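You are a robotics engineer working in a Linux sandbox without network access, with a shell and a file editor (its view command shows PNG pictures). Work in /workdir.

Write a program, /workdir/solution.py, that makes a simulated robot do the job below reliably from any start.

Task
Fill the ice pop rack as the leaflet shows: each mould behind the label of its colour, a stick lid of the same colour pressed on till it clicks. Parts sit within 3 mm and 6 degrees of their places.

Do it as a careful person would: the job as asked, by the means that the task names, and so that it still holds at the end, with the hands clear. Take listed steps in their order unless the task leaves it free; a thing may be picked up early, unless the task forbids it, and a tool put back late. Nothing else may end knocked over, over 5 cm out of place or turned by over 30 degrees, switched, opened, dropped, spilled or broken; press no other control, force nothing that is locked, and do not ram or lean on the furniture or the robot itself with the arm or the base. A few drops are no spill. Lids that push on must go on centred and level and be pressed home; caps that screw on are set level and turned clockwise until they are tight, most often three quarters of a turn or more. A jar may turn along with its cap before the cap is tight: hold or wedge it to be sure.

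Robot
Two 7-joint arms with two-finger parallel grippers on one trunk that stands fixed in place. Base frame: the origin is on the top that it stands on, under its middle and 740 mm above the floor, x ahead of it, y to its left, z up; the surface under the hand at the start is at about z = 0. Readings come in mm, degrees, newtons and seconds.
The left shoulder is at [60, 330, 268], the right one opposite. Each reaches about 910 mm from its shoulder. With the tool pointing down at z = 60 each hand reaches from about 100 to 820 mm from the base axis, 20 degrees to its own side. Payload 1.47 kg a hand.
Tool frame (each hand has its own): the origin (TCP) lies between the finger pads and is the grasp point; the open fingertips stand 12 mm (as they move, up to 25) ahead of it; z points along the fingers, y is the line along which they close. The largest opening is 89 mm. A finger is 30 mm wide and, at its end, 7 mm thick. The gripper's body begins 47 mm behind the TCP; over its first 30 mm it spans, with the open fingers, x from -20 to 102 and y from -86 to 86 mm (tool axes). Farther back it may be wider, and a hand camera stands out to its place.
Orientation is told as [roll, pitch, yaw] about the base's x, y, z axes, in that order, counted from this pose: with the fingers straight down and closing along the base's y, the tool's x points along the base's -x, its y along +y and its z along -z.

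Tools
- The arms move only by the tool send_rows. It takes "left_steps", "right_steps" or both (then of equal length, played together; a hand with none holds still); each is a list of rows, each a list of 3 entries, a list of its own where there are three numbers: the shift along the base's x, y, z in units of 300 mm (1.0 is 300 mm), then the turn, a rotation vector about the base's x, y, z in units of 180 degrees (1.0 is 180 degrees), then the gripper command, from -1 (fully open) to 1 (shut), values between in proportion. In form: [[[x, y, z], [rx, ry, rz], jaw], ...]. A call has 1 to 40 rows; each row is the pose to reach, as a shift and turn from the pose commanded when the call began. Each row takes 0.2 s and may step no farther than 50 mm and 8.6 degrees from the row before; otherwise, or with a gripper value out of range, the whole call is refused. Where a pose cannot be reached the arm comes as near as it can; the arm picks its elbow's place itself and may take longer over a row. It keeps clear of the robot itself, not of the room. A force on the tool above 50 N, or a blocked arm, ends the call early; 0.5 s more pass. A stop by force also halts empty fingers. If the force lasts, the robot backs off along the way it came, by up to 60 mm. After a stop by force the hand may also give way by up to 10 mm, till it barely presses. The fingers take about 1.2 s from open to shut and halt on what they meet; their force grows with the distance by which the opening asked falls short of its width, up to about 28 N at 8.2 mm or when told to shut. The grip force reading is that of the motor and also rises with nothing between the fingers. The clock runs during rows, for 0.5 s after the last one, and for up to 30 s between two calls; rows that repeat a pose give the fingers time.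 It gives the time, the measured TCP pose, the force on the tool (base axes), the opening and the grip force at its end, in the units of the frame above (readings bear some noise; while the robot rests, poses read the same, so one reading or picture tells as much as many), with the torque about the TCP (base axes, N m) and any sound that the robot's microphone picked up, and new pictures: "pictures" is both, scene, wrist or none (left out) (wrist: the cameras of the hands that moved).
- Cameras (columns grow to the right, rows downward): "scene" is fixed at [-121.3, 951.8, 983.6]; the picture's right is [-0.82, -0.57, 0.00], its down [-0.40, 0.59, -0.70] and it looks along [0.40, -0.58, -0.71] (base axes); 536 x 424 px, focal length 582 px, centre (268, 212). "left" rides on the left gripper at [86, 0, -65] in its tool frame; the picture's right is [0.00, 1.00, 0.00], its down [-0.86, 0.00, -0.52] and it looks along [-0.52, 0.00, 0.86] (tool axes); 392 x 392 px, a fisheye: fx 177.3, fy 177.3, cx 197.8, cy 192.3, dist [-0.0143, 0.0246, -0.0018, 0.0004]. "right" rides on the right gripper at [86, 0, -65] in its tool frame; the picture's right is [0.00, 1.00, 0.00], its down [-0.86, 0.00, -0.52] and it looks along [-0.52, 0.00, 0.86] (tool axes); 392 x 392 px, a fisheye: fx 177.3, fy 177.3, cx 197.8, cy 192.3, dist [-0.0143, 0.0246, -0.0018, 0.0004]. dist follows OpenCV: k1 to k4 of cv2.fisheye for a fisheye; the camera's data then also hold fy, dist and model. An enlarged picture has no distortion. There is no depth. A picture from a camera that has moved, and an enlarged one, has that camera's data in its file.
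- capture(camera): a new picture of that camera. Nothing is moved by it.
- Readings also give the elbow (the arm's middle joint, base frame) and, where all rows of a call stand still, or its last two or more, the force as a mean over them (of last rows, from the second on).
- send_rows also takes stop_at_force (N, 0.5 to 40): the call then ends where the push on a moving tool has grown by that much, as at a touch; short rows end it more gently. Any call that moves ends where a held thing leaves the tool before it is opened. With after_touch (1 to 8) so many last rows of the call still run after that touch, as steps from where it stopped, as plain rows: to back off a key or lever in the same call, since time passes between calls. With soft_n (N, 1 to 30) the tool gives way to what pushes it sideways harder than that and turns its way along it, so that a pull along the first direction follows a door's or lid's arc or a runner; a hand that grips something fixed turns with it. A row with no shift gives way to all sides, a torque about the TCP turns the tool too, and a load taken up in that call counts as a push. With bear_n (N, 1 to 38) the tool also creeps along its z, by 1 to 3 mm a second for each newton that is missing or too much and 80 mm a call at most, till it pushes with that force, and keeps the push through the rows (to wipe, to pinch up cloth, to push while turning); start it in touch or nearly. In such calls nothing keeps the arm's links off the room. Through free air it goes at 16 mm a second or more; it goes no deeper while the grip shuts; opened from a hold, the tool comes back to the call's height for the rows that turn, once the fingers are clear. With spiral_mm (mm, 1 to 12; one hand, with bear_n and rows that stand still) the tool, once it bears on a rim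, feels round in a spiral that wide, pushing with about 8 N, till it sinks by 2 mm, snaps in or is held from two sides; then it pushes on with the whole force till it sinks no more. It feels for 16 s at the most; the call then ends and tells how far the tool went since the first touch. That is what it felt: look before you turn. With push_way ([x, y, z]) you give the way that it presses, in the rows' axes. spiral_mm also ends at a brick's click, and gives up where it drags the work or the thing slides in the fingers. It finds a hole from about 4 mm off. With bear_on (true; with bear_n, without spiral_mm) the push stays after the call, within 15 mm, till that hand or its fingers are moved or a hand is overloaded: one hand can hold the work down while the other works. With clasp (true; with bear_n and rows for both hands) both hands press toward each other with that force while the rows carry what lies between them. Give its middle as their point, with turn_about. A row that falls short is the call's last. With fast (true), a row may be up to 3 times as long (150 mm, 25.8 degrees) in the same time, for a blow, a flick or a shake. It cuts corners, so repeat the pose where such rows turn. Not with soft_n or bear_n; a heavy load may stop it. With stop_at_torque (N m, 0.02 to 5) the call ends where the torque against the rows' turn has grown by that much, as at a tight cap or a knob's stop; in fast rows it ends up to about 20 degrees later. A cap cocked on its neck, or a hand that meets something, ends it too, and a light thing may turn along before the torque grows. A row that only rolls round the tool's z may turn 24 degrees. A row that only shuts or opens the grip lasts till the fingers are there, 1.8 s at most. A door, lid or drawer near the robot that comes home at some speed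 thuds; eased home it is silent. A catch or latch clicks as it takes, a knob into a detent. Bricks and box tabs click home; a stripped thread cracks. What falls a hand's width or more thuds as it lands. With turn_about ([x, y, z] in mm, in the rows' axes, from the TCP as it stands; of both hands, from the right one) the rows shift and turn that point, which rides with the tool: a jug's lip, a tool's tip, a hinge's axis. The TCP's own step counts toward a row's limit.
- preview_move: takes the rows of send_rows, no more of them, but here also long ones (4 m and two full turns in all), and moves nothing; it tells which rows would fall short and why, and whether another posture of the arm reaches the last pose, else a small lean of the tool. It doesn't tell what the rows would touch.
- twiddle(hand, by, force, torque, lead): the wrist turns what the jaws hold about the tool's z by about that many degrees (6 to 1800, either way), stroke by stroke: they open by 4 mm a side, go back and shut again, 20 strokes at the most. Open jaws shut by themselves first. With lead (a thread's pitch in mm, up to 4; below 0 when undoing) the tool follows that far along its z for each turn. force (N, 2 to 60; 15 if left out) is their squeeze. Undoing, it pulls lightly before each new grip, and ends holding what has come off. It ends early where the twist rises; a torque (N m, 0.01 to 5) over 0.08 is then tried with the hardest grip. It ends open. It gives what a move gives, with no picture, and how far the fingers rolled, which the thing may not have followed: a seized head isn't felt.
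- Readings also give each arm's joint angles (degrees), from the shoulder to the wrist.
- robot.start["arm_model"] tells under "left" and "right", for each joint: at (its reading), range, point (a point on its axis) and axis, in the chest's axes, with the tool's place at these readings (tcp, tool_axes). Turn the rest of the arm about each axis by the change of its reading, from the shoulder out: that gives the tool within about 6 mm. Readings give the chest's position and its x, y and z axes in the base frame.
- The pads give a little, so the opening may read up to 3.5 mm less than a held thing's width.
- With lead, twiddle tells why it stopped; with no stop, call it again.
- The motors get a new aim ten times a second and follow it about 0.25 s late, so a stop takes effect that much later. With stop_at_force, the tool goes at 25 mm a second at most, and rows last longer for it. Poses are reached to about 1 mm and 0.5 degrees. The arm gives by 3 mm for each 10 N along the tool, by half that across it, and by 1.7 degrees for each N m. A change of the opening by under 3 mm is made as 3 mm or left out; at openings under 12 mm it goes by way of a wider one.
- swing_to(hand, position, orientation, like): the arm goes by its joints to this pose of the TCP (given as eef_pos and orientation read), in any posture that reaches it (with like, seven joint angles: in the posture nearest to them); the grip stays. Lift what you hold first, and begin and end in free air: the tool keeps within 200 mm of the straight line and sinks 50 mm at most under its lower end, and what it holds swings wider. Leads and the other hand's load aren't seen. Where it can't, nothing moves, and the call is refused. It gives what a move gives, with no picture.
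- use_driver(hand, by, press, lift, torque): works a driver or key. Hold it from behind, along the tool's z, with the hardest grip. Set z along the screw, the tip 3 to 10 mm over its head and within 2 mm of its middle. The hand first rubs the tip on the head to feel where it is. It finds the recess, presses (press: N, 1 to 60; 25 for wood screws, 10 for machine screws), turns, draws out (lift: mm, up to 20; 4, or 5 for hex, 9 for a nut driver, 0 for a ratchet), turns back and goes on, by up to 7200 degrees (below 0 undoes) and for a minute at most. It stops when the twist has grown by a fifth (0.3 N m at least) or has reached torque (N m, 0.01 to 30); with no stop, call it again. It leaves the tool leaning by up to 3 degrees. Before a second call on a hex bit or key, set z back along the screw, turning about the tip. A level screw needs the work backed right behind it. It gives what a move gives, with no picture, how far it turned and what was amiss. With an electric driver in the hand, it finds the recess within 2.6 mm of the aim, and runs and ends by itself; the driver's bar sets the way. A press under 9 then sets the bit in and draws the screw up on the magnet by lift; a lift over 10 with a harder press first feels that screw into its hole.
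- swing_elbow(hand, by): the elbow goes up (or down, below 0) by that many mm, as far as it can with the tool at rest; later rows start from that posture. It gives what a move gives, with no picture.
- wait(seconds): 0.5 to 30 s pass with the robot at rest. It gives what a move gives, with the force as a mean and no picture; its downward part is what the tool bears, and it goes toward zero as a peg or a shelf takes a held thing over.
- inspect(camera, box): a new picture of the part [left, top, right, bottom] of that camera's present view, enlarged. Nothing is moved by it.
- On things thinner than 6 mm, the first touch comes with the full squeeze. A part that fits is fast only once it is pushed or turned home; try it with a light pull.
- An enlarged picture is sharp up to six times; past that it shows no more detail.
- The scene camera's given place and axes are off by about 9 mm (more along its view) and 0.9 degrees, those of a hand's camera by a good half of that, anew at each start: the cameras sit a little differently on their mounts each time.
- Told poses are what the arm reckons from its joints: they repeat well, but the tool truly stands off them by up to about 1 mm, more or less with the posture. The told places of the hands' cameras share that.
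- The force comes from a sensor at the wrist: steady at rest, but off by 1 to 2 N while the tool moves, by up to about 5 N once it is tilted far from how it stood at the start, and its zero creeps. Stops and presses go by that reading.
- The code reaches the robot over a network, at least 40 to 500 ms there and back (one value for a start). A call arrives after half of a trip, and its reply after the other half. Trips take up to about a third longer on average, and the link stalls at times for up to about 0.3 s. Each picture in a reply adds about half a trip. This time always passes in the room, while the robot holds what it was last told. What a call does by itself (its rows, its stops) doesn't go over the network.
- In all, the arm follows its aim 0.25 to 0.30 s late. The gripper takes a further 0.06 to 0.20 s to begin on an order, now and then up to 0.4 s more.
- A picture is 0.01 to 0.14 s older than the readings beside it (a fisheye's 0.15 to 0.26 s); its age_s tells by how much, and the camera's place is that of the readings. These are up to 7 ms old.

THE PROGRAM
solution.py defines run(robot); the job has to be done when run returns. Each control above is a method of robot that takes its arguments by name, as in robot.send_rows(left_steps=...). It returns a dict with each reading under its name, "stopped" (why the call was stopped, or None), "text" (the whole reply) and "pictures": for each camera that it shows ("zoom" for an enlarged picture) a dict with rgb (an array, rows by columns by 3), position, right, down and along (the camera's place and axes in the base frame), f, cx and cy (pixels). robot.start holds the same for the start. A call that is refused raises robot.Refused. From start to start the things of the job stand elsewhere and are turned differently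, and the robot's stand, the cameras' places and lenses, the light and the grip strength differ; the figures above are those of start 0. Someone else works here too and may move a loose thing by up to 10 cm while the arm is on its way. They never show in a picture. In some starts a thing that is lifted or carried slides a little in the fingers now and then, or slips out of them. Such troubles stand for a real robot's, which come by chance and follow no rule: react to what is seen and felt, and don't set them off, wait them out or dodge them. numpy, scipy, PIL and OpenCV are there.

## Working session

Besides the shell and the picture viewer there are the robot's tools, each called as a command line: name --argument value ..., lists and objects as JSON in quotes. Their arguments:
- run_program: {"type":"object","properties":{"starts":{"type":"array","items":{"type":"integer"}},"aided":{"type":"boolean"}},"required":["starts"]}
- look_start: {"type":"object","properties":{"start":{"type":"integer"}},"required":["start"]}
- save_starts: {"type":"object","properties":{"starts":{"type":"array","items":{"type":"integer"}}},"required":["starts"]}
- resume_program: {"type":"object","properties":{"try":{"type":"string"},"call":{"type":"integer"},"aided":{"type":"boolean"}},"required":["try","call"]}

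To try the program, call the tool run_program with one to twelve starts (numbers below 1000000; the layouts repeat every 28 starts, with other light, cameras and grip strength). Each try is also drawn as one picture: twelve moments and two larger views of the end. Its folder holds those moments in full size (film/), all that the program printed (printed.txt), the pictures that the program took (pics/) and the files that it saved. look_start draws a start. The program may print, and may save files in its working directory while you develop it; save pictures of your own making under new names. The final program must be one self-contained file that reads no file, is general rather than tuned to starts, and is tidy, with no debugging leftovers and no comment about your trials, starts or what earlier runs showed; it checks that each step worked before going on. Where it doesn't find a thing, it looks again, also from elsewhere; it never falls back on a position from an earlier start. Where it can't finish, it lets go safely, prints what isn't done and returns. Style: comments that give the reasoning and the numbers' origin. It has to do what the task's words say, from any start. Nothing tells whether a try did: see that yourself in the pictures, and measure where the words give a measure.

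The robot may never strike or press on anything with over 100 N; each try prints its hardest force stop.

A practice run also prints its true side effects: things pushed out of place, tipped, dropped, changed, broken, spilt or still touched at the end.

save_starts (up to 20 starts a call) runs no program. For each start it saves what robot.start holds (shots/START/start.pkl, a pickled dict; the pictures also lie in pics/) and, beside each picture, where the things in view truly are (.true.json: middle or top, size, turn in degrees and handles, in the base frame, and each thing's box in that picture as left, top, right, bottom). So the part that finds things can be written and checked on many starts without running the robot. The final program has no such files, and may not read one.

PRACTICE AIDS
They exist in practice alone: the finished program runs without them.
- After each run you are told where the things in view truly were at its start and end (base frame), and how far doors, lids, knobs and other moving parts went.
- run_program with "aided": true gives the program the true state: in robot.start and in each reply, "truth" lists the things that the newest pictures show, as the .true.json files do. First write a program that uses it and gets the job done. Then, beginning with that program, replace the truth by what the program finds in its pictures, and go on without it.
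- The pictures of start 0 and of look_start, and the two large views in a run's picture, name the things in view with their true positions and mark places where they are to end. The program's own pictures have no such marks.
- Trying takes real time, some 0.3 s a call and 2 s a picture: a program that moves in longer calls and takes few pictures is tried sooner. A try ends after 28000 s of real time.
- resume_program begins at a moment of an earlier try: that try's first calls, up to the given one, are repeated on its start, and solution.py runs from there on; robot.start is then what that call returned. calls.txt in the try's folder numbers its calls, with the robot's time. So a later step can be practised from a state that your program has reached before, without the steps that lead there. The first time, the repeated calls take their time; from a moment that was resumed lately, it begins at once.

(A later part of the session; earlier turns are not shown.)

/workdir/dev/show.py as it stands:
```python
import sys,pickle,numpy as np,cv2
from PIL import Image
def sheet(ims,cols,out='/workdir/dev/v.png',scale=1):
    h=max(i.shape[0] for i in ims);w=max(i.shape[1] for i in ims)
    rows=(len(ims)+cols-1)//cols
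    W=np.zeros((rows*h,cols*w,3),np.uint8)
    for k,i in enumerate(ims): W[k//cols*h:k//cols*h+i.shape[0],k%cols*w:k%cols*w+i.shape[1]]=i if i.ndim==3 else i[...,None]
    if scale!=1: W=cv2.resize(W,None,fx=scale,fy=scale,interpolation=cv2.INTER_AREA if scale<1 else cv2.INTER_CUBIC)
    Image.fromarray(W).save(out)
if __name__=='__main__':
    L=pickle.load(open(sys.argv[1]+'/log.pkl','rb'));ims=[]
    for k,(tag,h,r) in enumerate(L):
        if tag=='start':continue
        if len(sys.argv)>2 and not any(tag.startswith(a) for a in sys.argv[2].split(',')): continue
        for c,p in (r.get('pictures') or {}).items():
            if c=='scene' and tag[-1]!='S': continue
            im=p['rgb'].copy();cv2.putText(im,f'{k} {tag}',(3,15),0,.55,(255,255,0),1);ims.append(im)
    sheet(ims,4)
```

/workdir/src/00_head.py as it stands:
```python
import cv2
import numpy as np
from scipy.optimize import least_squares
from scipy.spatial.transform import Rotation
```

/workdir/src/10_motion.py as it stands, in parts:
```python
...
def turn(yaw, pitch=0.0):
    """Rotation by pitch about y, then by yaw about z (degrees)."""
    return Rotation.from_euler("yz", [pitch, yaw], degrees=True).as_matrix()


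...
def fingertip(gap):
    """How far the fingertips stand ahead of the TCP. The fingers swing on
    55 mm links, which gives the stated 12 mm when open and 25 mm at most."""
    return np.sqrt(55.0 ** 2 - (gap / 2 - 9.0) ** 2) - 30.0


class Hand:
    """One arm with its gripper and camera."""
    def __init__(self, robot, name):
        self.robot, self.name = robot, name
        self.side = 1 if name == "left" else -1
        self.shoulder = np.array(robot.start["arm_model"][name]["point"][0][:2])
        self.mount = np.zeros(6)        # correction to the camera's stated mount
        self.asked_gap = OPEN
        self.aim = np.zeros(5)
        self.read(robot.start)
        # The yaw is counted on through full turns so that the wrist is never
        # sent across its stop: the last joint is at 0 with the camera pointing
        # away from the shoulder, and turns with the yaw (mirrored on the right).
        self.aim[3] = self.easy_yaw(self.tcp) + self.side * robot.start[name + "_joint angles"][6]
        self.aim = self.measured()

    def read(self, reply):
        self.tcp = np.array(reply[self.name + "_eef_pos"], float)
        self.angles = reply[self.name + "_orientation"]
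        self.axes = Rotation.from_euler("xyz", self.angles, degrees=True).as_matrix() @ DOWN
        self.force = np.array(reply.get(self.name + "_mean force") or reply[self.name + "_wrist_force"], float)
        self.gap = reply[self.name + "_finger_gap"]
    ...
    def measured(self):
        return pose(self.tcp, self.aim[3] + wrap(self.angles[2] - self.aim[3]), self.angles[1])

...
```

```bash
cd /workdir; for d in runs/008_*; do echo "== $d"; grep -E "MOVED|DROP|unreach|grasp |tilted|Trace|Error" $d/printed.txt | cut -c1-200; grep -E "^   #" $d/printed.txt | grep -v -E "changed by as much|None snap" | cut -c1-200;  grep -E "^    (lift|over|entry)" $d/printed.txt | awk '{printf "%s", $0; if ($1=="entry") print ""}' | sed 's/ \+/ /g; s/yaw -\?[0-9]*//g; s/gap [0-9.]*//g; s/\.//g; s/-0/0/g; s/\[ /[/g' | awk '{a=$0; n=split($0,w,/[][]/); split(w[2],p," "); split(w[6],q," "); d=(p[1]-q[1])^2+(p[3]-q[3])^2; if (d>3 || $0 ~ /tilt [3-9]|tilt [1-9][0-9]/) print a}'; done; sed -n '/mould orange \[153/,+8p' runs/008_start17/printed.txt | cut -c1-260; du -sh runs
```

```text
== runs/008_start12
 lift [0 0 35] tilt 0   over [0 0 42] tilt 0   entry [0 0 41] tilt 0  
== runs/008_start17
    grasp 217 -10
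    grasp 144 -10
    DROPPED [('orange ice pop mould', [196.0, 344.0, 19.0], 86), ('orange stick lid', [127.0, -82.0, 51.0], 0), ('orange stick lid', [192.0, -157.0, 51.0], 0)]
    grasp -98 -10
unreachable
   #96 t=228.9 ['go', 'after_drop'] None thud
 lift [113 78 188] tilt 0   over [-35 78 94] tilt 0   entry [-54 156 141] tilt 0  
== runs/008_start29
    grasp 130 -10
    MOVED at grasp [170. 291.  34.] [170.0, 291.0, 34.0] fell short
    grasp 160 -10
 lift [0 1 34] tilt 0   over [-1 0 39] tilt 0   entry [-1 0 38] tilt 0  
 lift [-1 0 35] tilt 0   over [-1 0 37] tilt 0   entry [-1 0 38] tilt 0  
== runs/008_start33
    grasp 173 -10
== runs/008_start42
== runs/008_start8
    grasp 141 -20
    grasp -105 -10
unreachable
 lift [114 80 188] tilt 0   over [-35 78 94] tilt 0   entry [-51 157 141] tilt 0  
mould orange [153.0, 263.0, 34.0]
    grasp 144 -10
   #96 t=228.9 ['go', 'after_drop'] None thud
    DROPPED [('orange ice pop mould', [196.0, 344.0, 19.0], 86), ('orange stick lid', [127.0, -82.0, 51.0], 0), ('orange stick lid', [192.0, -157.0, 51.0], 0)]
lid orange [127.0, -82.0, 51.0]
    lift [-1. -0. 35.] tilt 0 yaw 0 gap 6.7
    over [-1. -0. 35.] tilt 0 yaw 0 gap 6.7
    entry [-1.  0. 35.] tilt 0 yaw 0 gap 6.7
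   #109 t=260.2 ['go', 'run'] stopped in row 9 (right hand): the force on the tool changed by as much as was asked; the commanded pose now l 
479M	runs
```

```bash
cd /workdir; df -h . | tail -1; cat > dev/lg.py <<'E'
import pickle,sys,numpy as np
def load(d): return pickle.load(open(f'/workdir/runs/{d}/log.pkl','rb'))
def line(i,e):
    n,k,r,st=e
    h='left' if 'left_steps' in k else 'right' if 'right_steps' in k else None
    s=f"#{i} {n} {st[-1] if st else ''} {'/'.join(st[1:4])} t={r.get('clock')}"
    if n=='preview_move': return s+' '+r['text'][:150]
    if h: s+=f" rows={len(k[h+'_steps'])} {r[h+'_eef_pos']} {r[h+'_orientation']} F={r[h+'_wrist_force']} gap={r[h+'_finger_gap']} q={np.round(r[h+'_joint angles']).astype(int).tolist()} el={r[h+'_elbow']}"
    ex=[l for l in r['text'].split('\n') if not l.startswith(('left_','right_','left joints','right joints','clock','chest','stops so'))]
    return (s+' '+str(ex if ex else '')).replace(', ',',')[:420]
if __name__=='__main__':
    L=load(sys.argv[1])
    for i in range(int(sys.argv[2]),min(len(L),int(sys.argv[3])+1)): print(line(i,L[i]))
E
python3 dev/lg.py 008_start17 90 96; python3 - <<'E'
import sys;sys.path.insert(0,'dev')
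from lg import *
L=load('008_start17')
for i in (93,95,97):
    for t in L[i][2].get('truth',[]):
        if 'orange ice' in t['name'] and t['centre'][1]>100: print(i,t)
for d in ('008_start29','008_start8','008_start17'):
  L=load(d);print(d)
  for i,e in enumerate(L):
    if e[0]=='send_rows' and 'short' in e[2]['text']: print(line(i,e))
L=load('008_start8')
ii=[i for i,e in enumerate(L) if e[0]=='preview_move'][-6:]
for i in [ii[0]-1]+ii: print(line(i,L[i]))
E
```

```text
/dev/vda        252G  1.9G   80G   3% /
#90 send_rows hover_mould go/run/run t=215.8 rows=12 [165.9,253.7,156.2] [-0.1,-9.8,144.1] F=[0.3,-0.7,0.8] gap=59.5 q=[45,-69,-8,173,-7,86,8] el=[-116.0,514.9,421.9] 
#91 send_rows down go/run/run t=217.2 rows=2 [159.9,258.7,112.3] [0.1,-10.4,144.1] F=[0.1,-0.6,1.0] gap=59.5 q=[44,-70,-10,180,-9,80,7] el=[-119.1,513.9,419.2] 
#92 send_rows grasp_mould go/run/run t=220.0 rows=10 [153.7,262.1,73.0] [0.0,-9.9,144.1] F=[-0.1,-0.8,0.8] gap=59.5 q=[80,-104,-68,181,-60,111,48] el=[59.3,623.2,214.9] 
#93 send_rows grasp_mould grip/run/run t=222.2 rows=1 [153.7,262.2,73.3] [-0.1,-9.9,144.1] F=[0.2,-0.6,1.4] gap=41.6 q=[80,-104,-68,181,-60,111,48] el=[59.0,623.0,216.1] 
#94 send_rows lift_mould go/run/run t=224.1 rows=8 [153.6,261.7,159.6] [-0.1,-10.0,144.1] F=[0.4,-0.9,0.6] gap=41.6 q=[94,-98,-43,170,-36,112,53] el=[114.9,621.9,263.0] ["left hand out of reach,approached as far as the arm can: row 6 (row 6: the arm would meet the robot's body; short by 6.0 mm and 0.0 degrees)"]
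#95 wait lift_mould run/run/<module> t=227.0 
#96 send_rows drop go/after_drop/run t=228.9 rows=4 [153.2,261.5,230.2] [-0.1,-9.8,144.2] F=[0.1,-0.8,0.6] gap=59.5 q=[112,-98,-34,157,-28,121,68] el=[200.0,593.1,270.1] ['heard: thud']
93 {'name': 'orange ice pop mould', 'centre': [153.0, 263.0, 34.0], 'size': [44.0, 44.0, 68.0], 'yaw': -100.0, 'tilt': 0, 'foot_top_z': [0.0, 68.0]}
95 {'name': 'orange ice pop mould', 'centre': [153.0, 263.0, 120.0], 'size': [44.0, 44.0, 68.0], 'yaw': -100.0, 'tilt': 0, 'foot_top_z': [86.0, 154.0]}
97 {'name': 'orange ice pop mould', 'centre': [196.0, 344.0, 20.0], 'size': [44.0, 44.0, 68.0], 'yaw': -42.0, 'tilt': 86, 'foot_top_z': [-10.0, 49.0]}
008_start29
#63 send_rows grasp_mould go/run/run t=160.2 rows=10 [174.3,285.1,110.4] [0.1,-9.9,130.3] F=[-0.2,0.4,0.0] gap=60.5 q=[10,-75,24,181,18,82,-39] el=[-210.9,355.0,388.9] ["left hand out of reach,approached as far as the arm can: row 2 (row 2: the arm would meet the robot's body; short by 7.0 mm and 0.0 degrees)"]
008_start8
008_start17
#94 send_rows lift_mould go/run/run t=224.1 rows=8 [153.6,261.7,159.6] [-0.1,-10.0,144.1] F=[0.4,-0.9,0.6] gap=41.6 q=[94,-98,-43,170,-36,112,53] el=[114.9,621.9,263.0] ["left hand out of reach,approached as far as the arm can: row 6 (row 6: the arm would meet the robot's body; short by 6.0 mm and 0.0 degrees)"]
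#193 send_rows done_lid go/run/run t=432.9 rows=4 [270.2,-50.2,180.1] [-0.4,-10.1,-90.0] F=[-0.1,0.3,0.0] gap=32.1 q=[127,-32,-64,136,-32,74,-7] el=[177.9,-408.9,530.0] 
#194 preview_move done_lid run/run/<module> t=None right hand would fall short: row 2 (row 2: the arm would meet the robot's body; short by 43.0 mm and 0.0 degrees; another posture of the arm reaches t
#195 preview_move done_lid run/run/<module> t=None right hand would fall short: row 2 (row 2: the arm would meet the robot's body; short by 32.0 mm and 0.0 degrees; another posture of the arm reaches t
#196 preview_move done_lid run/run/<module> t=None right hand would fall short: row 2, 3 (row 2: the arm would meet the robot's body; short by 80.0 mm and 0.0 degrees; another posture of the arm reache
#197 preview_move done_lid run/run/<module> t=None right hand would fall short: row 1, 2, 3 (row 1: the arm would meet the robot's body; short by 99.0 mm and 8.0 degrees; another posture of the arm rea
#198 preview_move done_lid run/run/<module> t=None right hand would fall short: row 1, 2, 3 (row 1: the arm would meet the robot's body; short by 125.0 mm and 14.0 degrees; another posture of the arm r
#199 preview_move done_lid run/run/<module> t=None right hand would fall short: row 3, 4, 5 (row 3: the arm would meet the robot's body; short by 36.0 mm and 99.0 degrees; another posture of the arm re
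```

```bash
cd /workdir; cat > src/20_view.py <<'E'

# ---------------------------------------------------------------- pictures

def ring(radius, z=0.0, count=36):
    """Points of a level circle and the direction of the circle at each."""
    a = np.linspace(0, 2 * np.pi, count, endpoint=False)
    return (np.c_[radius * np.cos(a), radius * np.sin(a), np.full(count, z)],
            np.c_[-np.sin(a), np.cos(a), np.zeros(count)])


def line(a, b, count):
    """Points between a and b, and the line's direction at each."""
    a, b = np.array(a, float), np.array(b, float)
    t = (np.arange(count)[:, None] + 0.5) / count
    return a + t * (b - a), np.tile((b - a) / np.linalg.norm(b - a), (count, 1))


def join(pieces):
    return np.vstack([p for p, _ in pieces]), np.vstack([t for _, t in pieces])


def box(x, y, z):
    """The eight corners of a box, from its three ranges."""
    return np.array([[a, b, c] for a in x for b in y for c in z], float)


def gripper_blocks(gap):
    """Convex pieces of the gripper in tool axes: per finger its pad and its
    knuckle, then the body. Sizes are from the robot's description and pictures."""
    tip, half, blocks = fingertip(gap), gap / 2, []
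    for s in (-1, 1):
        def level(back, thick, wide=15.0, inner=0.0):
            return box([-wide, wide], [s * (half + inner), s * (half + thick)], [tip - back])
        blocks.append(np.vstack([level(0, 7), level(36, 15)]))
        blocks.append(np.vstack([level(36, 15), level(48, 27), level(62, 42), level(72, 42)]))
    blocks.append(box([-24, 24], [-50, 50], [-62, -110]))
    return blocks


def pick_up(image, uv):
    """Values of an image between its pixels; NaN outside."""
    flat = uv.reshape(-1, 2).astype(np.float32)
    count = len(flat)
    flat = np.resize(flat, (-(-count // 1024), 1024, 2))        # remap wants sides under 32768
    out = cv2.remap(image, flat, None, cv2.INTER_LINEAR,
                    borderMode=cv2.BORDER_CONSTANT, borderValue=(np.nan,) * 4)
    return out.reshape(-1, *image.shape[2:])[:count].reshape(*uv.shape[:-1], *image.shape[2:])


def edge_field(log_rgb, blur):
    """Per pixel the direction of the edge as a doubled angle (so that its sign
    doesn't count), with a length that levels off at 1 for any clear edge."""
    smooth = cv2.GaussianBlur(log_rgb, (0, 0), blur)
    gx, gy = (cv2.Sobel(smooth, cv2.CV_32F, *d, scale=blur / 8) for d in ((1, 0), (0, 1)))
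    xx, yy, xy = (gx * gx).sum(2), (gy * gy).sum(2), (gx * gy).sum(2)
    return np.nan_to_num(np.dstack([xx - yy, 2 * xy]) / (xx + yy + 0.04 ** 2)[..., None])


class View:
    """A picture from a hand's camera with the pose that the hand had."""

    def __init__(self, shot, hand):
        self.hand, self.tcp, self.axes = hand, hand.tcp, hand.axes
        self.focal = np.array([shot["f"], shot.get("fy", shot["f"])])
        self.centre = np.array([shot["cx"], shot["cy"]])
        self.dist = shot["dist"] if shot.get("model") == "fisheye" else None
        # Logarithms make edges and colours independent of how bright the light is;
        # the added 8 keeps the grain of dark pixels from counting as either.
        self.log = np.log(shot["rgb"].astype(np.float32) + 8.0)
        self.gap = hand.gap
        self.cache = {}

    def camera(self, mount=None):
        """Place and axes of the camera; mount is a shift (mm) and turn (degrees) of it."""
        mount = self.hand.mount if mount is None else mount
        axes = self.axes @ self.hand.camera_axes
        place = self.tcp + self.axes @ self.hand.camera_at + axes @ mount[:3]
        return place, axes @ Rotation.from_rotvec(mount[3:], degrees=True).as_matrix()

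    def project(self, points, mount=None):
        place, axes = self.camera(mount)
        q = (points - place) @ axes
        off = np.hypot(q[..., 0], q[..., 1]) + 1e-9
        angle = np.arctan2(off, q[..., 2])
        if self.dist is None:
            radius = np.tan(np.minimum(angle, 1.5))
        else:
            radius = angle * np.polyval([*self.dist[::-1], 1.0], angle ** 2)
        return self.centre + self.focal * q[..., :2] * (radius / off)[..., None]

    def normals(self, points, directions, mount=None):
        """Where outline points lie in the picture, and the outline's normal there."""
        uv = self.project(points, mount)
        along = self.project(points + 0.5 * directions, mount) - uv
        along /= np.linalg.norm(along, axis=-1, keepdims=True) + 1e-9
        return uv, along[..., ::-1] * [1, -1]

    def paint(self, blocks):
        """A mask of the pixels that these convex pieces cover."""
        mask = np.zeros(self.log.shape[:2], np.uint8)
        for corners in blocks:
            # Straight edges bend in a fisheye, so points between the corners are added.
            between = (corners[:, None] + corners[None]).reshape(-1, 3) / 2 if len(corners) <= 16 else corners
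            hull = cv2.convexHull(np.round(self.project(between) * 8).astype(np.int32))
            cv2.fillConvexPoly(mask, hull, 1, shift=3)
        return mask

    def clear(self):
        """The logarithmic picture with NaN on the gripper and outside the lens's circle."""
        key = ("clear", *self.hand.mount)
        if key not in self.cache:
            hidden = self.paint([self.tcp + b @ self.axes.T for b in gripper_blocks(self.gap)])
            if self.dist is not None:
                rows, columns = np.indices(hidden.shape)
                middle = np.array(hidden.shape) / 2
                hidden[np.hypot(rows - middle[0], columns - middle[1]) > 0.97 * middle[0]] = 1
            hidden = cv2.dilate(hidden, np.ones((3, 3), np.uint8))
            self.cache[key] = np.where(hidden[..., None] > 0, np.nan, self.log).astype(np.float32)
        return self.cache[key]

    def top_view(self, image, middle, half, z, pixel):
        """The image as it lies on the level plane at z: rows along x, columns along y."""
        xs, ys = (m + np.arange(-h, h + 1e-6, pixel) for m, h in zip(middle, half))
        grid = np.stack(np.broadcast_arrays(xs[:, None], ys[None], z), -1)
        return pick_up(image, self.project(grid)), xs, ys

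    def edges_near(self, uv, normal, reach):
        """The clearest edge within reach pixels of each point, along its normal.
        Returns the edges' places, whether one was found, and whether the point is in view."""
        key = ("smooth", *self.hand.mount)
        if key not in self.cache:
            self.cache[key] = cv2.GaussianBlur(self.clear(), (3, 3), 0.7)
        steps = np.arange(-reach - 0.5, reach + 0.51, 0.25)
        profile = pick_up(self.cache[key], uv[:, None] + steps[None, :, None] * normal[:, None])
        # In square roots of the brightness an edge's steepest point is about its true place.
        profile = np.exp(profile / 2)
        profile /= profile.mean((1, 2), keepdims=True)
        slope = 2 * np.linalg.norm(profile[:, 4:] - profile[:, :-4], axis=2)
        seen = np.isfinite(slope).all(1)
        slope, steps = np.nan_to_num(slope), steps[2:-2]
        peak = np.zeros_like(slope)
        peak[:, 1:-1] = slope[:, 1:-1] * ((slope[:, 1:-1] >= slope[:, 2:]) & (slope[:, 1:-1] >= slope[:, :-2]))
        best = (peak * np.exp(-0.5 * (steps / reach) ** 2)).argmax(1)
        found = seen & (peak[np.arange(len(uv)), best] > 0.05)      # 5 % a pixel is above the grain
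        return uv + steps[best, None] * normal, found, seen


def fit_outline(views, outline, guess, spread, reaches, mount_of=lambda x: None):
    """Moves the numbers in guess, each known to about spread, till outline(x, view)
    lies on the pictures' edges. Returns them and, per view, the share of the
    outline in view that lies within a pixel of an edge."""
    x = guess = np.array(guess, float)
    for reach in reaches:
        targets = []
        for view in views:
            uv, normal = view.normals(*outline(x, view), mount_of(x))
            targets.append((view, normal, *view.edges_near(uv, normal, reach)))

        def misses(y):
            return [((view.project(outline(y, view)[0], mount_of(y)) - edge) * normal).sum(1)[found]
                    for view, normal, edge, found, _ in targets]

        x = least_squares(lambda y: np.concatenate([*misses(y), 0.5 * (y - guess) / spread]),
                          x, loss="cauchy", f_scale=max(0.5, reach / 4), max_nfev=12).x
    return x, [(np.abs(m) < 1.0).sum() / max(t[4].sum(), 12) for m, t in zip(misses(x), targets)]
E
cat > src/30_rack.py <<'E'

# ---------------------------------------------------------------- the rack

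def rack_point(rack, local):
    """Base coordinates of points given in the rack's axes (x to its back, y to its left)."""
    return np.asarray(local, float) @ turn(rack[2]).T + [rack[0], rack[1], 0.0]


def rack_edges(holes=HOLES):
    """The top plate's rim and the given holes, in the rack's axes."""
    x, y = RACK_HALF
    corners = [(x, y, RACK_TOP), (-x, y, RACK_TOP), (-x, -y, RACK_TOP), (x, -y, RACK_TOP)]
    points, directions = ring(HOLE_RADIUS, RACK_TOP, 30)
    return join([line(corners[i - 1], corners[i], 24) for i in range(4)]
                + [(points + [*hole, 0.0], directions) for hole in holes])


def search_rack(view, middle, half, yaws, pixel=3.0):
    """The best match of the rack's edges in a top view: (score, x, y, yaw, z).
    Planes above and below the plate allow for a camera that isn't calibrated yet."""
    best = (0.0, *middle, 0.0, RACK_TOP)
    points, directions = rack_edges()
    size = int(np.hypot(*RACK_HALF) / pixel) + 2
    for z in RACK_TOP + np.array([-14.0, -7.0, 0.0, 7.0, 14.0]):
        top, xs, ys = view.top_view(view.clear(), middle, np.add(half, size * pixel), z, pixel)
        field = cv2.GaussianBlur(edge_field(top, 0.8), (0, 0), 0.7)
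        for yaw in yaws:
            cells = np.round(points @ turn(yaw).T / pixel).astype(int)[:, :2] + size
            angle = 2 * np.arctan2(*(directions @ turn(yaw).T)[:, 1::-1].T)
            kernel = np.zeros((2 * size + 1, 2 * size + 1, 2), np.float32)
            np.add.at(kernel, tuple(cells.T), np.c_[np.cos(angle), -np.sin(angle)] / len(points))
            score = cv2.matchTemplate(field, kernel, cv2.TM_CCORR)
            i, j = np.unravel_index(score.argmax(), score.shape)
            best = max(best, (float(score[i, j]), xs[i + size], ys[j + size], yaw, z))
    return best


def calibrate(hand, views, rack):
    """Finds the rack's place and the camera's true mount together: only the true
    mount puts the rack at one place in pictures from several sides and heights.
    Returns the rack's (x, y, yaw), or None if the pictures don't agree."""
    points, directions = rack_edges()
    holes = np.c_[HOLES, np.full(len(HOLES), RACK_TOP)]
    seen = []
    for view in views:
        score, x, y, yaw, z = search_rack(view, rack[:2], (30, 30), rack[2] + np.arange(-4, 4.1, 1))
        if score > 0.15:
            seen.append((view, view.project(rack_point((x, y, yaw), holes + [0, 0, z - RACK_TOP]))))
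    if len(seen) < 3:
        return None
    spread = np.array([30, 30, 10, 6, 6, 8, 0.6, 0.6, 0.6])     # the mount's stated uncertainty
    guess = np.r_[rack, hand.mount]
    guess = least_squares(
        lambda x: np.concatenate([(v.project(rack_point(x, holes), x[3:]) - uv).ravel() for v, uv in seen]
                                 + [2 * (x - guess) / spread]), guess, loss="cauchy", f_scale=2.0).x
    hand.mount = guess[3:]
    x, shares = fit_outline([v for v, _ in seen],
                            lambda x, view: (rack_point(x, points), directions @ turn(x[2]).T),
                            guess, spread, (4, 3, 2, 2), lambda x: x[3:])
    hand.mount = x[3:]
    return x[:3] if sorted(shares)[-3] > 0.5 else None
E
cat >> src/00_head.py <<'E'
# Sizes of the parts (mm), measured on them with the hand cameras.
RACK_HALF, RACK_TOP = (80.0, 122.0), 49.0
HOLE_RADIUS, PITCH = 20.6, 78.0
# Holes in the rack's axes: back row, then front row, each from left to right.
HOLES = [(x * PITCH / 2, y * PITCH) for x in (1, -1) for y in (1, 0, -1)]

E
python3 - <<'E'
s=open('/workdir/src/10_motion.py').read()
s=s.replace("""        self.aim = self.measured()

    def read""","""        self.aim = self.measured()
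        shot = robot.start["pictures"][name]
        self.camera_at = (np.array(shot["position"]) - self.tcp) @ self.axes
        stated = self.axes.T @ np.array([shot["right"], shot["down"], shot["along"]]).T
        self.camera_axes = Rotation.from_matrix(stated).as_matrix()

    def read""",1)
open('/workdir/src/10_motion.py','w').write(s)
E
cat > dev/off.py <<'E'
import glob,pickle,sys,os,types,numpy as np,cv2,time
sys.path.insert(0,'/workdir/dev')
from show import sheet
exec(compile(''.join(open(f).read() for f in sorted(glob.glob('/workdir/src/*.py'))),'SRC','exec'))
class Run:
    def __init__(s,d):
        s.d=d;s.log=pickle.load(open(f'/workdir/runs/{d}/log.pkl','rb'))
        rob=types.SimpleNamespace(start=s.log[0][2]);s.hands={h:Hand(rob,h) for h in('left','right')}
        s.truth0=rob.start.get('truth',[])
        f=f'/workdir/runs/{d}/mount.pkl'
        if os.path.exists(f):
            for h,m in pickle.load(open(f,'rb')).items(): s.hands[h].mount=m
    def views(s,tag=None,hand=None):
        out=[];last=s.log[0][2]
        for i,(n,k,r,st) in enumerate(s.log):
            if 'left_eef_pos' in r: last=r
            if i==0 or (tag and not any(st[-1].startswith(t) or t in st[:-1] for t in tag.split(','))): continue
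            for h,p in (r.get('pictures') or {}).items():
                if h not in s.hands or (hand and h!=hand): continue
                H=s.hands[h];H.read(last);v=View(p,H);v.rgb=p['rgb'];v.i=i;v.truth=r.get('truth',[]);v.tag=st[-1];v.shot=p;out.append(v)
        return out
    def thing(s,name): return [t for t in s.truth0 if name in t['name']]
def runs(pat): return [Run(os.path.basename(d)) for d in sorted(glob.glob('/workdir/runs/'+pat)) if os.path.exists(d+'/log.pkl')]
def draw(v,pts,col=(255,0,0),im=None,k=2):
    im=cv2.resize(v.rgb,None,fx=k,fy=k,interpolation=cv2.INTER_CUBIC) if im is None else im
    for u in v.project(pts.reshape(-1,3)): cv2.circle(im,(int(round((u[0]+.5)*k-.5)),int(round((u[1]+.5)*k-.5))),1 if k>2 else 0,col,-1)
    return im
E
cat > dev/t_cal.py <<'E'
from off import *
for R in runs(sys.argv[1]):
    c=R.thing('rack')[0]['centre']
    for h,H in R.hands.items():
        H.mount=np.zeros(6);t=time.time()
        v=R.views('find',h)[0]
        b=search_rack(v,(300,60),(180,300),np.arange(-39,40,3));t1=time.time()-t
        V=R.views('cal',h)
        r=calibrate(H,V,np.array(b[1:4]))
        P,D=rack_edges();sh=fit_outline(V,lambda x,view:(rack_point(x,P),D@turn(x[2]).T),r,np.ones(3),(2,))[1]
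        print(R.d,h,np.round(b,2),'err',np.round(r-[c[0],c[1],0],2),np.round(H.mount,1),np.round(sh,2),round(t1,1),round(time.time()-t,1))
    pickle.dump({h:H.mount for h,H in R.hands.items()},open(f'/workdir/runs/{R.d}/mount.pkl','wb'))
E
cd dev; python3 t_cal.py '008*'
```

```text
008_start12 left [  0.82 312.    96.     0.    49.  ] err [-0.2   0.48 -0.19] [ 2.2  1.6  2.9 -0.5 -0.   0.4] [0.97 0.97 0.93 0.98] 0.7 1.4
008_start12 right [   0.47  444.   -219.    -24.     35.  ] err [ 145.98 -334.48  -21.41] [31.1 -9.7  0.5 -2.3 -2.6 -0.1] [0.33 0.   0.34 0.38] 0.7 1.4
008_start17 left [  0.82 258.    96.     0.    42.  ] err [0.05 0.21 0.29] [-1.   6.8 -1.4  0.   0.2 -0.5] [0.94 0.92 0.88 0.99] 0.7 1.3Traceback (most recent call last):
  File "/workdir/dev/t_cal.py", line 10, in <module>
    P,D=rack_edges();sh=fit_outline(V,lambda x,view:(rack_point(x,P),D@turn(x[2]).T),r,np.ones(3),(2,))[1]
                        ~~~~~~~~~~~^^^^^^^^^^^^^^^^^^^^^^^^^^^^^^^^^^^^^^^^^^^^^^^^^^^^^^^^^^^^^^^^^^^^
  File "SRC", line 308, in fit_outline
  File "/workdir/dev/t_cal.py", line 10, in <lambda>
    P,D=rack_edges();sh=fit_outline(V,lambda x,view:(rack_point(x,P),D@turn(x[2]).T),r,np.ones(3),(2,))[1]
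                                                     ~~~~~~~~~~^^^^^
  File "SRC", line 323, in rack_point
IndexError: too many indices for array: array is 0-dimensional, but 1 were indexed
```

```bash
cd /workdir; ls; ls src dev runs; wc -l src/*.py dev/*.py; cat src/00_head.py src/10_motion.py
```

```text
dev
pics
runs
shots
solution.py
src
start0
dev:
base.py
cam0.py
fit0.py
hook.py
lg.py
m0.png
m12.png
m16.png
m20.png
m24.png
m4.png
m8.png
mont.py
off.py
pp.py
show.py
skel.py
t_cal.py
v.png

runs:
003_start2
004_start2
005_start2
006_start8
007_start8
008_start12
008_start17
008_start29
008_start33
008_start42
008_start8

src:
00_head.py
10_motion.py
20_view.py
30_rack.py
   11 src/00_head.py
  141 src/10_motion.py
  165 src/20_view.py
   61 src/30_rack.py
   34 dev/base.py
   18 dev/cam0.py
   53 dev/fit0.py
   23 dev/hook.py
   13 dev/lg.py
   12 dev/mont.py
   27 dev/off.py
    7 dev/pp.py
   18 dev/show.py
   95 dev/skel.py
   12 dev/t_cal.py
  690 total
import cv2
import numpy as np
from scipy.optimize import least_squares
from scipy.spatial.transform import Rotation

# Sizes of the parts (mm), measured on them with the hand cameras.
RACK_HALF, RACK_TOP = (80.0, 122.0), 49.0
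HOLE_RADIUS, PITCH = 20.6, 78.0
# Holes in the rack's axes: back row, then front row, each from left to right.
HOLES = [(x * PITCH / 2, y * PITCH) for x in (1, -1) for y in (1, 0, -1)]

# ---------------------------------------------------------------- the hands

DOWN = np.diag([-1.0, 1.0, -1.0])       # tool axes at orientation [0, 0, 0]
UP = np.array([0.0, 0.0, 1.0])
OPEN = 89.0                             # largest opening


def turn(yaw, pitch=0.0):
    """Rotation by pitch about y, then by yaw about z (degrees)."""
    return Rotation.from_euler("yz", [pitch, yaw], degrees=True).as_matrix()


def pose(point, yaw, lean=0.0):
    """A hand pose: x, y, z, yaw, lean. The fingers always close along a level
    line; lean tips the tool about that line, and above 0 it lifts the camera."""
    return np.array([*point, yaw, lean], float)


def axes_of(p):
    return turn(p[3], p[4]) @ DOWN


def shifted(p, by):
    return pose(p[:3] + by, p[3], p[4])


def raised(p, z):
    return pose([p[0], p[1], z], p[3], p[4])


def wrap(angle, period=360.0):
    return (angle + period / 2) % period - period / 2


def fingertip(gap):
    """How far the fingertips stand ahead of the TCP. The fingers swing on
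    55 mm links, which gives the stated 12 mm when open and 25 mm at most."""
    return np.sqrt(55.0 ** 2 - (gap / 2 - 9.0) ** 2) - 30.0


class Hand:
    """One arm with its gripper and camera."""

    def __init__(self, robot, name):
        self.robot, self.name = robot, name
        self.side = 1 if name == "left" else -1
        self.shoulder = np.array(robot.start["arm_model"][name]["point"][0][:2])
        self.mount = np.zeros(6)        # correction to the camera's stated mount
        self.asked_gap = OPEN
        self.aim = np.zeros(5)
        self.read(robot.start)
        # The yaw is counted on through full turns so that the wrist is never
        # sent across its stop: the last joint is at 0 with the camera pointing
        # away from the shoulder, and turns with the yaw (mirrored on the right).
        self.aim[3] = self.easy_yaw(self.tcp) + self.side * robot.start[name + "_joint angles"][6]
        self.aim = self.measured()
        shot = robot.start["pictures"][name]
        self.camera_at = (np.array(shot["position"]) - self.tcp) @ self.axes
        stated = self.axes.T @ np.array([shot["right"], shot["down"], shot["along"]]).T
        self.camera_axes = Rotation.from_matrix(stated).as_matrix()

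    def read(self, reply):
        self.tcp = np.array(reply[self.name + "_eef_pos"], float)
        self.angles = reply[self.name + "_orientation"]
        self.axes = Rotation.from_euler("xyz", self.angles, degrees=True).as_matrix() @ DOWN
        self.force = np.array(reply.get(self.name + "_mean force") or reply[self.name + "_wrist_force"], float)
        self.gap = reply[self.name + "_finger_gap"]
        self.elbow = np.array(reply[self.name + "_elbow"], float)
        self.heard = reply.get("heard") or ""

    def measured(self):
        return pose(self.tcp, self.aim[3] + wrap(self.angles[2] - self.aim[3]), self.angles[1])

    def easy_yaw(self, point):
        """The yaw at which the wrist is in the middle of its range at this point."""
        dx, dy = point[:2] - self.shoulder
        return np.degrees(np.arctan2(dy, dx)) + 180.0 * self.side

    def _row(self, p):
        spin = Rotation.from_matrix(axes_of(p) @ axes_of(self.aim).T).as_rotvec()
        jaw = 1.0 - 2.0 * self.asked_gap / OPEN
        return [((p[:3] - self.aim[:3]) / 300.0).tolist(), (spin / np.pi).tolist(), jaw]

    def reaches(self, path):
        """Whether the arm could follow this path from where it stands."""
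        rows, last = [], self.aim
        for p in path:
            parts = int(abs(p[3] - last[3]) // 80) + 1      # keeps the sense of a long turn
            rows += [self._row(last + (p - last) * (i + 1) / parts) for i in range(parts)]
            last = p
        try:
            return "fall short" not in self.robot.preview_move(**{self.name + "_steps": rows})["text"]
        except self.robot.Refused:
            return False

    def move(self, path, gap=None, step=36.0, guard=None, rest=0, look=False, pressing=False):
        """Goes through the poses of path at up to step mm a row. Returns why it
        was stopped, or None. With look, self.view is a picture from the end pose."""
        if gap is not None:
            self.asked_gap = gap
        points, last = [], self.aim
        for p in path:
            length = max(np.linalg.norm(p[:3] - last[:3]) / step, np.linalg.norm(p[3:] - last[3:]) / 8.0)
            ease = 0.0 if guard or pressing else 0.5        # gentle starts and stops for what is held
            t = np.linspace(0.0, 1.0, max(1, int(np.ceil(length * (1 + ease)))) + 1)[1:]
            points += [last + (p - last) * s for s in t - ease * np.sin(2 * np.pi * t) / (2 * np.pi)]
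            last = p
        # A picture is up to 0.26 s old and the arm 0.3 s late: stand still for it.
        points += [last] * max(rest, 1 if look else 0)
        while points:
            # A call takes 40 rows, and a rotation vector less than half a turn.
            count = next((i for i, p in enumerate(points[:40]) if abs(p[3] - self.aim[3]) > 160), 40)
            now, points = points[:count], points[count:]
            options = {self.name + "_steps": [self._row(p) for p in now]}
            if guard:
                options["stop_at_force"] = guard
            if look and not points:
                options["pictures"] = "wrist"
            reply = self.robot.send_rows(**options)
            self.aim = now[-1]
            self.read(reply)
            if reply["stopped"]:
                self.aim = self.measured()
                return reply["stopped"]
        if not pressing:
            # Rows count from the commanded pose; taking over the measured one in
            # free air keeps small errors from adding up.
            missed = np.linalg.norm(self.tcp - self.aim[:3])
            self.aim = self.measured()
            if missed > 8.0:
                return "fell short"
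        if look:
            self.view = self.picture(reply["pictures"].get(self.name))
        return None

    def grip(self, gap, pressing=False):
        return self.move([self.aim], gap=gap, pressing=pressing)

    def picture(self, shot=None):
        shot = shot or self.robot.capture(camera=self.name)["pictures"][self.name]
        return View(shot, self)
```

```bash
cd /workdir; cat src/20_view.py src/30_rack.py
```

```text
# ---------------------------------------------------------------- pictures

def ring(radius, z=0.0, count=36):
    """Points of a level circle and the direction of the circle at each."""
    a = np.linspace(0, 2 * np.pi, count, endpoint=False)
    return (np.c_[radius * np.cos(a), radius * np.sin(a), np.full(count, z)],
            np.c_[-np.sin(a), np.cos(a), np.zeros(count)])


def line(a, b, count):
    """Points between a and b, and the line's direction at each."""
    a, b = np.array(a, float), np.array(b, float)
    t = (np.arange(count)[:, None] + 0.5) / count
    return a + t * (b - a), np.tile((b - a) / np.linalg.norm(b - a), (count, 1))


def join(pieces):
    return np.vstack([p for p, _ in pieces]), np.vstack([t for _, t in pieces])


def box(x, y, z):
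    """The eight corners of a box, from its three ranges."""
    return np.array([[a, b, c] for a in x for b in y for c in z], float)


def gripper_blocks(gap):
    """Convex pieces of the gripper in tool axes: per finger its pad and its
    knuckle, then the body. Sizes are from the robot's description and pictures."""
    tip, half, blocks = fingertip(gap), gap / 2, []
    for s in (-1, 1):
        def level(back, thick, wide=15.0, inner=0.0):
            return box([-wide, wide], [s * (half + inner), s * (half + thick)], [tip - back])
        blocks.append(np.vstack([level(0, 7), level(36, 15)]))
        blocks.append(np.vstack([level(36, 15), level(48, 27), level(62, 42), level(72, 42)]))
    blocks.append(box([-24, 24], [-50, 50], [-62, -110]))
    return blocks


def pick_up(image, uv):
    """Values of an image between its pixels; NaN outside."""
    flat = uv.reshape(-1, 2).astype(np.float32)
    count = len(flat)
    flat = np.resize(flat, (-(-count // 1024), 1024, 2))        # remap wants sides under 32768
    out = cv2.remap(image, flat, None, cv2.INTER_LINEAR,
                    borderMode=cv2.BORDER_CONSTANT, borderValue=(np.nan,) * 4)
    return out.reshape(-1, *image.shape[2:])[:count].reshape(*uv.shape[:-1], *image.shape[2:])


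def edge_field(log_rgb, blur):
    """Per pixel the direction of the edge as a doubled angle (so that its sign
    doesn't count), with a length that levels off at 1 for any clear edge."""
    smooth = cv2.GaussianBlur(log_rgb, (0, 0), blur)
    gx, gy = (cv2.Sobel(smooth, cv2.CV_32F, *d, scale=blur / 8) for d in ((1, 0), (0, 1)))
    xx, yy, xy = (gx * gx).sum(2), (gy * gy).sum(2), (gx * gy).sum(2)
    return np.nan_to_num(np.dstack([xx - yy, 2 * xy]) / (xx + yy + 0.04 ** 2)[..., None])


class View:
    """A picture from a hand's camera with the pose that the hand had."""

    def __init__(self, shot, hand):
        self.hand, self.tcp, self.axes = hand, hand.tcp, hand.axes
        self.focal = np.array([shot["f"], shot.get("fy", shot["f"])])
        self.centre = np.array([shot["cx"], shot["cy"]])
        self.dist = shot["dist"] if shot.get("model") == "fisheye" else None
        # Logarithms make edges and colours independent of how bright the light is;
        # the added 8 keeps the grain of dark pixels from counting as either.
        self.log = np.log(shot["rgb"].astype(np.float32) + 8.0)
        self.gap = hand.gap
        self.cache = {}

    def camera(self, mount=None):
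        """Place and axes of the camera; mount is a shift (mm) and turn (degrees) of it."""
        mount = self.hand.mount if mount is None else mount
        axes = self.axes @ self.hand.camera_axes
        place = self.tcp + self.axes @ self.hand.camera_at + axes @ mount[:3]
        return place, axes @ Rotation.from_rotvec(mount[3:], degrees=True).as_matrix()

    def project(self, points, mount=None):
        place, axes = self.camera(mount)
        q = (points - place) @ axes
        off = np.hypot(q[..., 0], q[..., 1]) + 1e-9
        angle = np.arctan2(off, q[..., 2])
        if self.dist is None:
            radius = np.tan(np.minimum(angle, 1.5))
        else:
            radius = angle * np.polyval([*self.dist[::-1], 1.0], angle ** 2)
        return self.centre + self.focal * q[..., :2] * (radius / off)[..., None]

    def normals(self, points, directions, mount=None):
        """Where outline points lie in the picture, and the outline's normal there."""
        uv = self.project(points, mount)
        along = self.project(points + 0.5 * directions, mount) - uv
        along /= np.linalg.norm(along, axis=-1, keepdims=True) + 1e-9
        return uv, along[..., ::-1] * [1, -1]

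    def paint(self, blocks):
        """A mask of the pixels that these convex pieces cover."""
        mask = np.zeros(self.log.shape[:2], np.uint8)
        for corners in blocks:
            # Straight edges bend in a fisheye, so points between the corners are added.
            between = (corners[:, None] + corners[None]).reshape(-1, 3) / 2 if len(corners) <= 16 else corners
            hull = cv2.convexHull(np.round(self.project(between) * 8).astype(np.int32))
            cv2.fillConvexPoly(mask, hull, 1, shift=3)
        return mask

    def clear(self):
        """The logarithmic picture with NaN on the gripper and outside the lens's circle."""
        key = ("clear", *self.hand.mount)
        if key not in self.cache:
            hidden = self.paint([self.tcp + b @ self.axes.T for b in gripper_blocks(self.gap)])
            if self.dist is not None:
                rows, columns = np.indices(hidden.shape)
                middle = np.array(hidden.shape) / 2
                hidden[np.hypot(rows - middle[0], columns - middle[1]) > 0.97 * middle[0]] = 1
            hidden = cv2.dilate(hidden, np.ones((3, 3), np.uint8))
            self.cache[key] = np.where(hidden[..., None] > 0, np.nan, self.log).astype(np.float32)
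        return self.cache[key]

    def top_view(self, image, middle, half, z, pixel):
        """The image as it lies on the level plane at z: rows along x, columns along y."""
        xs, ys = (m + np.arange(-h, h + 1e-6, pixel) for m, h in zip(middle, half))
        grid = np.stack(np.broadcast_arrays(xs[:, None], ys[None], z), -1)
        return pick_up(image, self.project(grid)), xs, ys

    def edges_near(self, uv, normal, reach):
        """The clearest edge within reach pixels of each point, along its normal.
        Returns the edges' places, whether one was found, and whether the point is in view."""
        key = ("smooth", *self.hand.mount)
        if key not in self.cache:
            self.cache[key] = cv2.GaussianBlur(self.clear(), (3, 3), 0.7)
        steps = np.arange(-reach - 0.5, reach + 0.51, 0.25)
        profile = pick_up(self.cache[key], uv[:, None] + steps[None, :, None] * normal[:, None])
        # In square roots of the brightness an edge's steepest point is about its true place.
        profile = np.exp(profile / 2)
        profile /= profile.mean((1, 2), keepdims=True)
        slope = 2 * np.linalg.norm(profile[:, 4:] - profile[:, :-4], axis=2)
        seen = np.isfinite(slope).all(1)
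        slope, steps = np.nan_to_num(slope), steps[2:-2]
        peak = np.zeros_like(slope)
        peak[:, 1:-1] = slope[:, 1:-1] * ((slope[:, 1:-1] >= slope[:, 2:]) & (slope[:, 1:-1] >= slope[:, :-2]))
        best = (peak * np.exp(-0.5 * (steps / reach) ** 2)).argmax(1)
        found = seen & (peak[np.arange(len(uv)), best] > 0.05)      # 5 % a pixel is above the grain
        return uv + steps[best, None] * normal, found, seen


def fit_outline(views, outline, guess, spread, reaches, mount_of=lambda x: None):
    """Moves the numbers in guess, each known to about spread, till outline(x, view)
    lies on the pictures' edges. Returns them and, per view, the share of the
    outline in view that lies within a pixel of an edge."""
    x = guess = np.array(guess, float)
    for reach in reaches:
        targets = []
        for view in views:
            uv, normal = view.normals(*outline(x, view), mount_of(x))
            targets.append((view, normal, *view.edges_near(uv, normal, reach)))

        def misses(y):
            return [((view.project(outline(y, view)[0], mount_of(y)) - edge) * normal).sum(1)[found]
                    for view, normal, edge, found, _ in targets]

        x = least_squares(lambda y: np.concatenate([*misses(y), 0.5 * (y - guess) / spread]),
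                          x, loss="cauchy", f_scale=max(0.5, reach / 4), max_nfev=12).x
    return x, [(np.abs(m) < 1.0).sum() / max(t[4].sum(), 12) for m, t in zip(misses(x), targets)]

# ---------------------------------------------------------------- the rack

def rack_point(rack, local):
    """Base coordinates of points given in the rack's axes (x to its back, y to its left)."""
    return np.asarray(local, float) @ turn(rack[2]).T + [rack[0], rack[1], 0.0]


def rack_edges(holes=HOLES):
    """The top plate's rim and the given holes, in the rack's axes."""
    x, y = RACK_HALF
    corners = [(x, y, RACK_TOP), (-x, y, RACK_TOP), (-x, -y, RACK_TOP), (x, -y, RACK_TOP)]
    points, directions = ring(HOLE_RADIUS, RACK_TOP, 30)
    return join([line(corners[i - 1], corners[i], 24) for i in range(4)]
                + [(points + [*hole, 0.0], directions) for hole in holes])


def search_rack(view, middle, half, yaws, pixel=3.0):
    """The best match of the rack's edges in a top view: (score, x, y, yaw, z).
    Planes above and below the plate allow for a camera that isn't calibrated yet."""
    best = (0.0, *middle, 0.0, RACK_TOP)
    points, directions = rack_edges()
    size = int(np.hypot(*RACK_HALF) / pixel) + 2
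    for z in RACK_TOP + np.array([-14.0, -7.0, 0.0, 7.0, 14.0]):
        top, xs, ys = view.top_view(view.clear(), middle, np.add(half, size * pixel), z, pixel)
        field = cv2.GaussianBlur(edge_field(top, 0.8), (0, 0), 0.7)
        for yaw in yaws:
            cells = np.round(points @ turn(yaw).T / pixel).astype(int)[:, :2] + size
            angle = 2 * np.arctan2(*(directions @ turn(yaw).T)[:, 1::-1].T)
            kernel = np.zeros((2 * size + 1, 2 * size + 1, 2), np.float32)
            np.add.at(kernel, tuple(cells.T), np.c_[np.cos(angle), -np.sin(angle)] / len(points))
            score = cv2.matchTemplate(field, kernel, cv2.TM_CCORR)
            i, j = np.unravel_index(score.argmax(), score.shape)
            best = max(best, (float(score[i, j]), xs[i + size], ys[j + size], yaw, z))
    return best


def calibrate(hand, views, rack):
    """Finds the rack's place and the camera's true mount together: only the true
    mount puts the rack at one place in pictures from several sides and heights.
    Returns the rack's (x, y, yaw), or None if the pictures don't agree."""
    points, directions = rack_edges()
    holes = np.c_[HOLES, np.full(len(HOLES), RACK_TOP)]
    seen = []
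    for view in views:
        score, x, y, yaw, z = search_rack(view, rack[:2], (30, 30), rack[2] + np.arange(-4, 4.1, 1))
        if score > 0.15:
            seen.append((view, view.project(rack_point((x, y, yaw), holes + [0, 0, z - RACK_TOP]))))
    if len(seen) < 3:
        return None
    spread = np.array([30, 30, 10, 6, 6, 8, 0.6, 0.6, 0.6])     # the mount's stated uncertainty
    guess = np.r_[rack, hand.mount]
    guess = least_squares(
        lambda x: np.concatenate([(v.project(rack_point(x, holes), x[3:]) - uv).ravel() for v, uv in seen]
                                 + [2 * (x - guess) / spread]), guess, loss="cauchy", f_scale=2.0).x
    hand.mount = guess[3:]
    x, shares = fit_outline([v for v, _ in seen],
                            lambda x, view: (rack_point(x, points), directions @ turn(x[2]).T),
                            guess, spread, (4, 3, 2, 2), lambda x: x[3:])
    hand.mount = x[3:]
    return x[:3] if sorted(shares)[-3] > 0.5 else None
```

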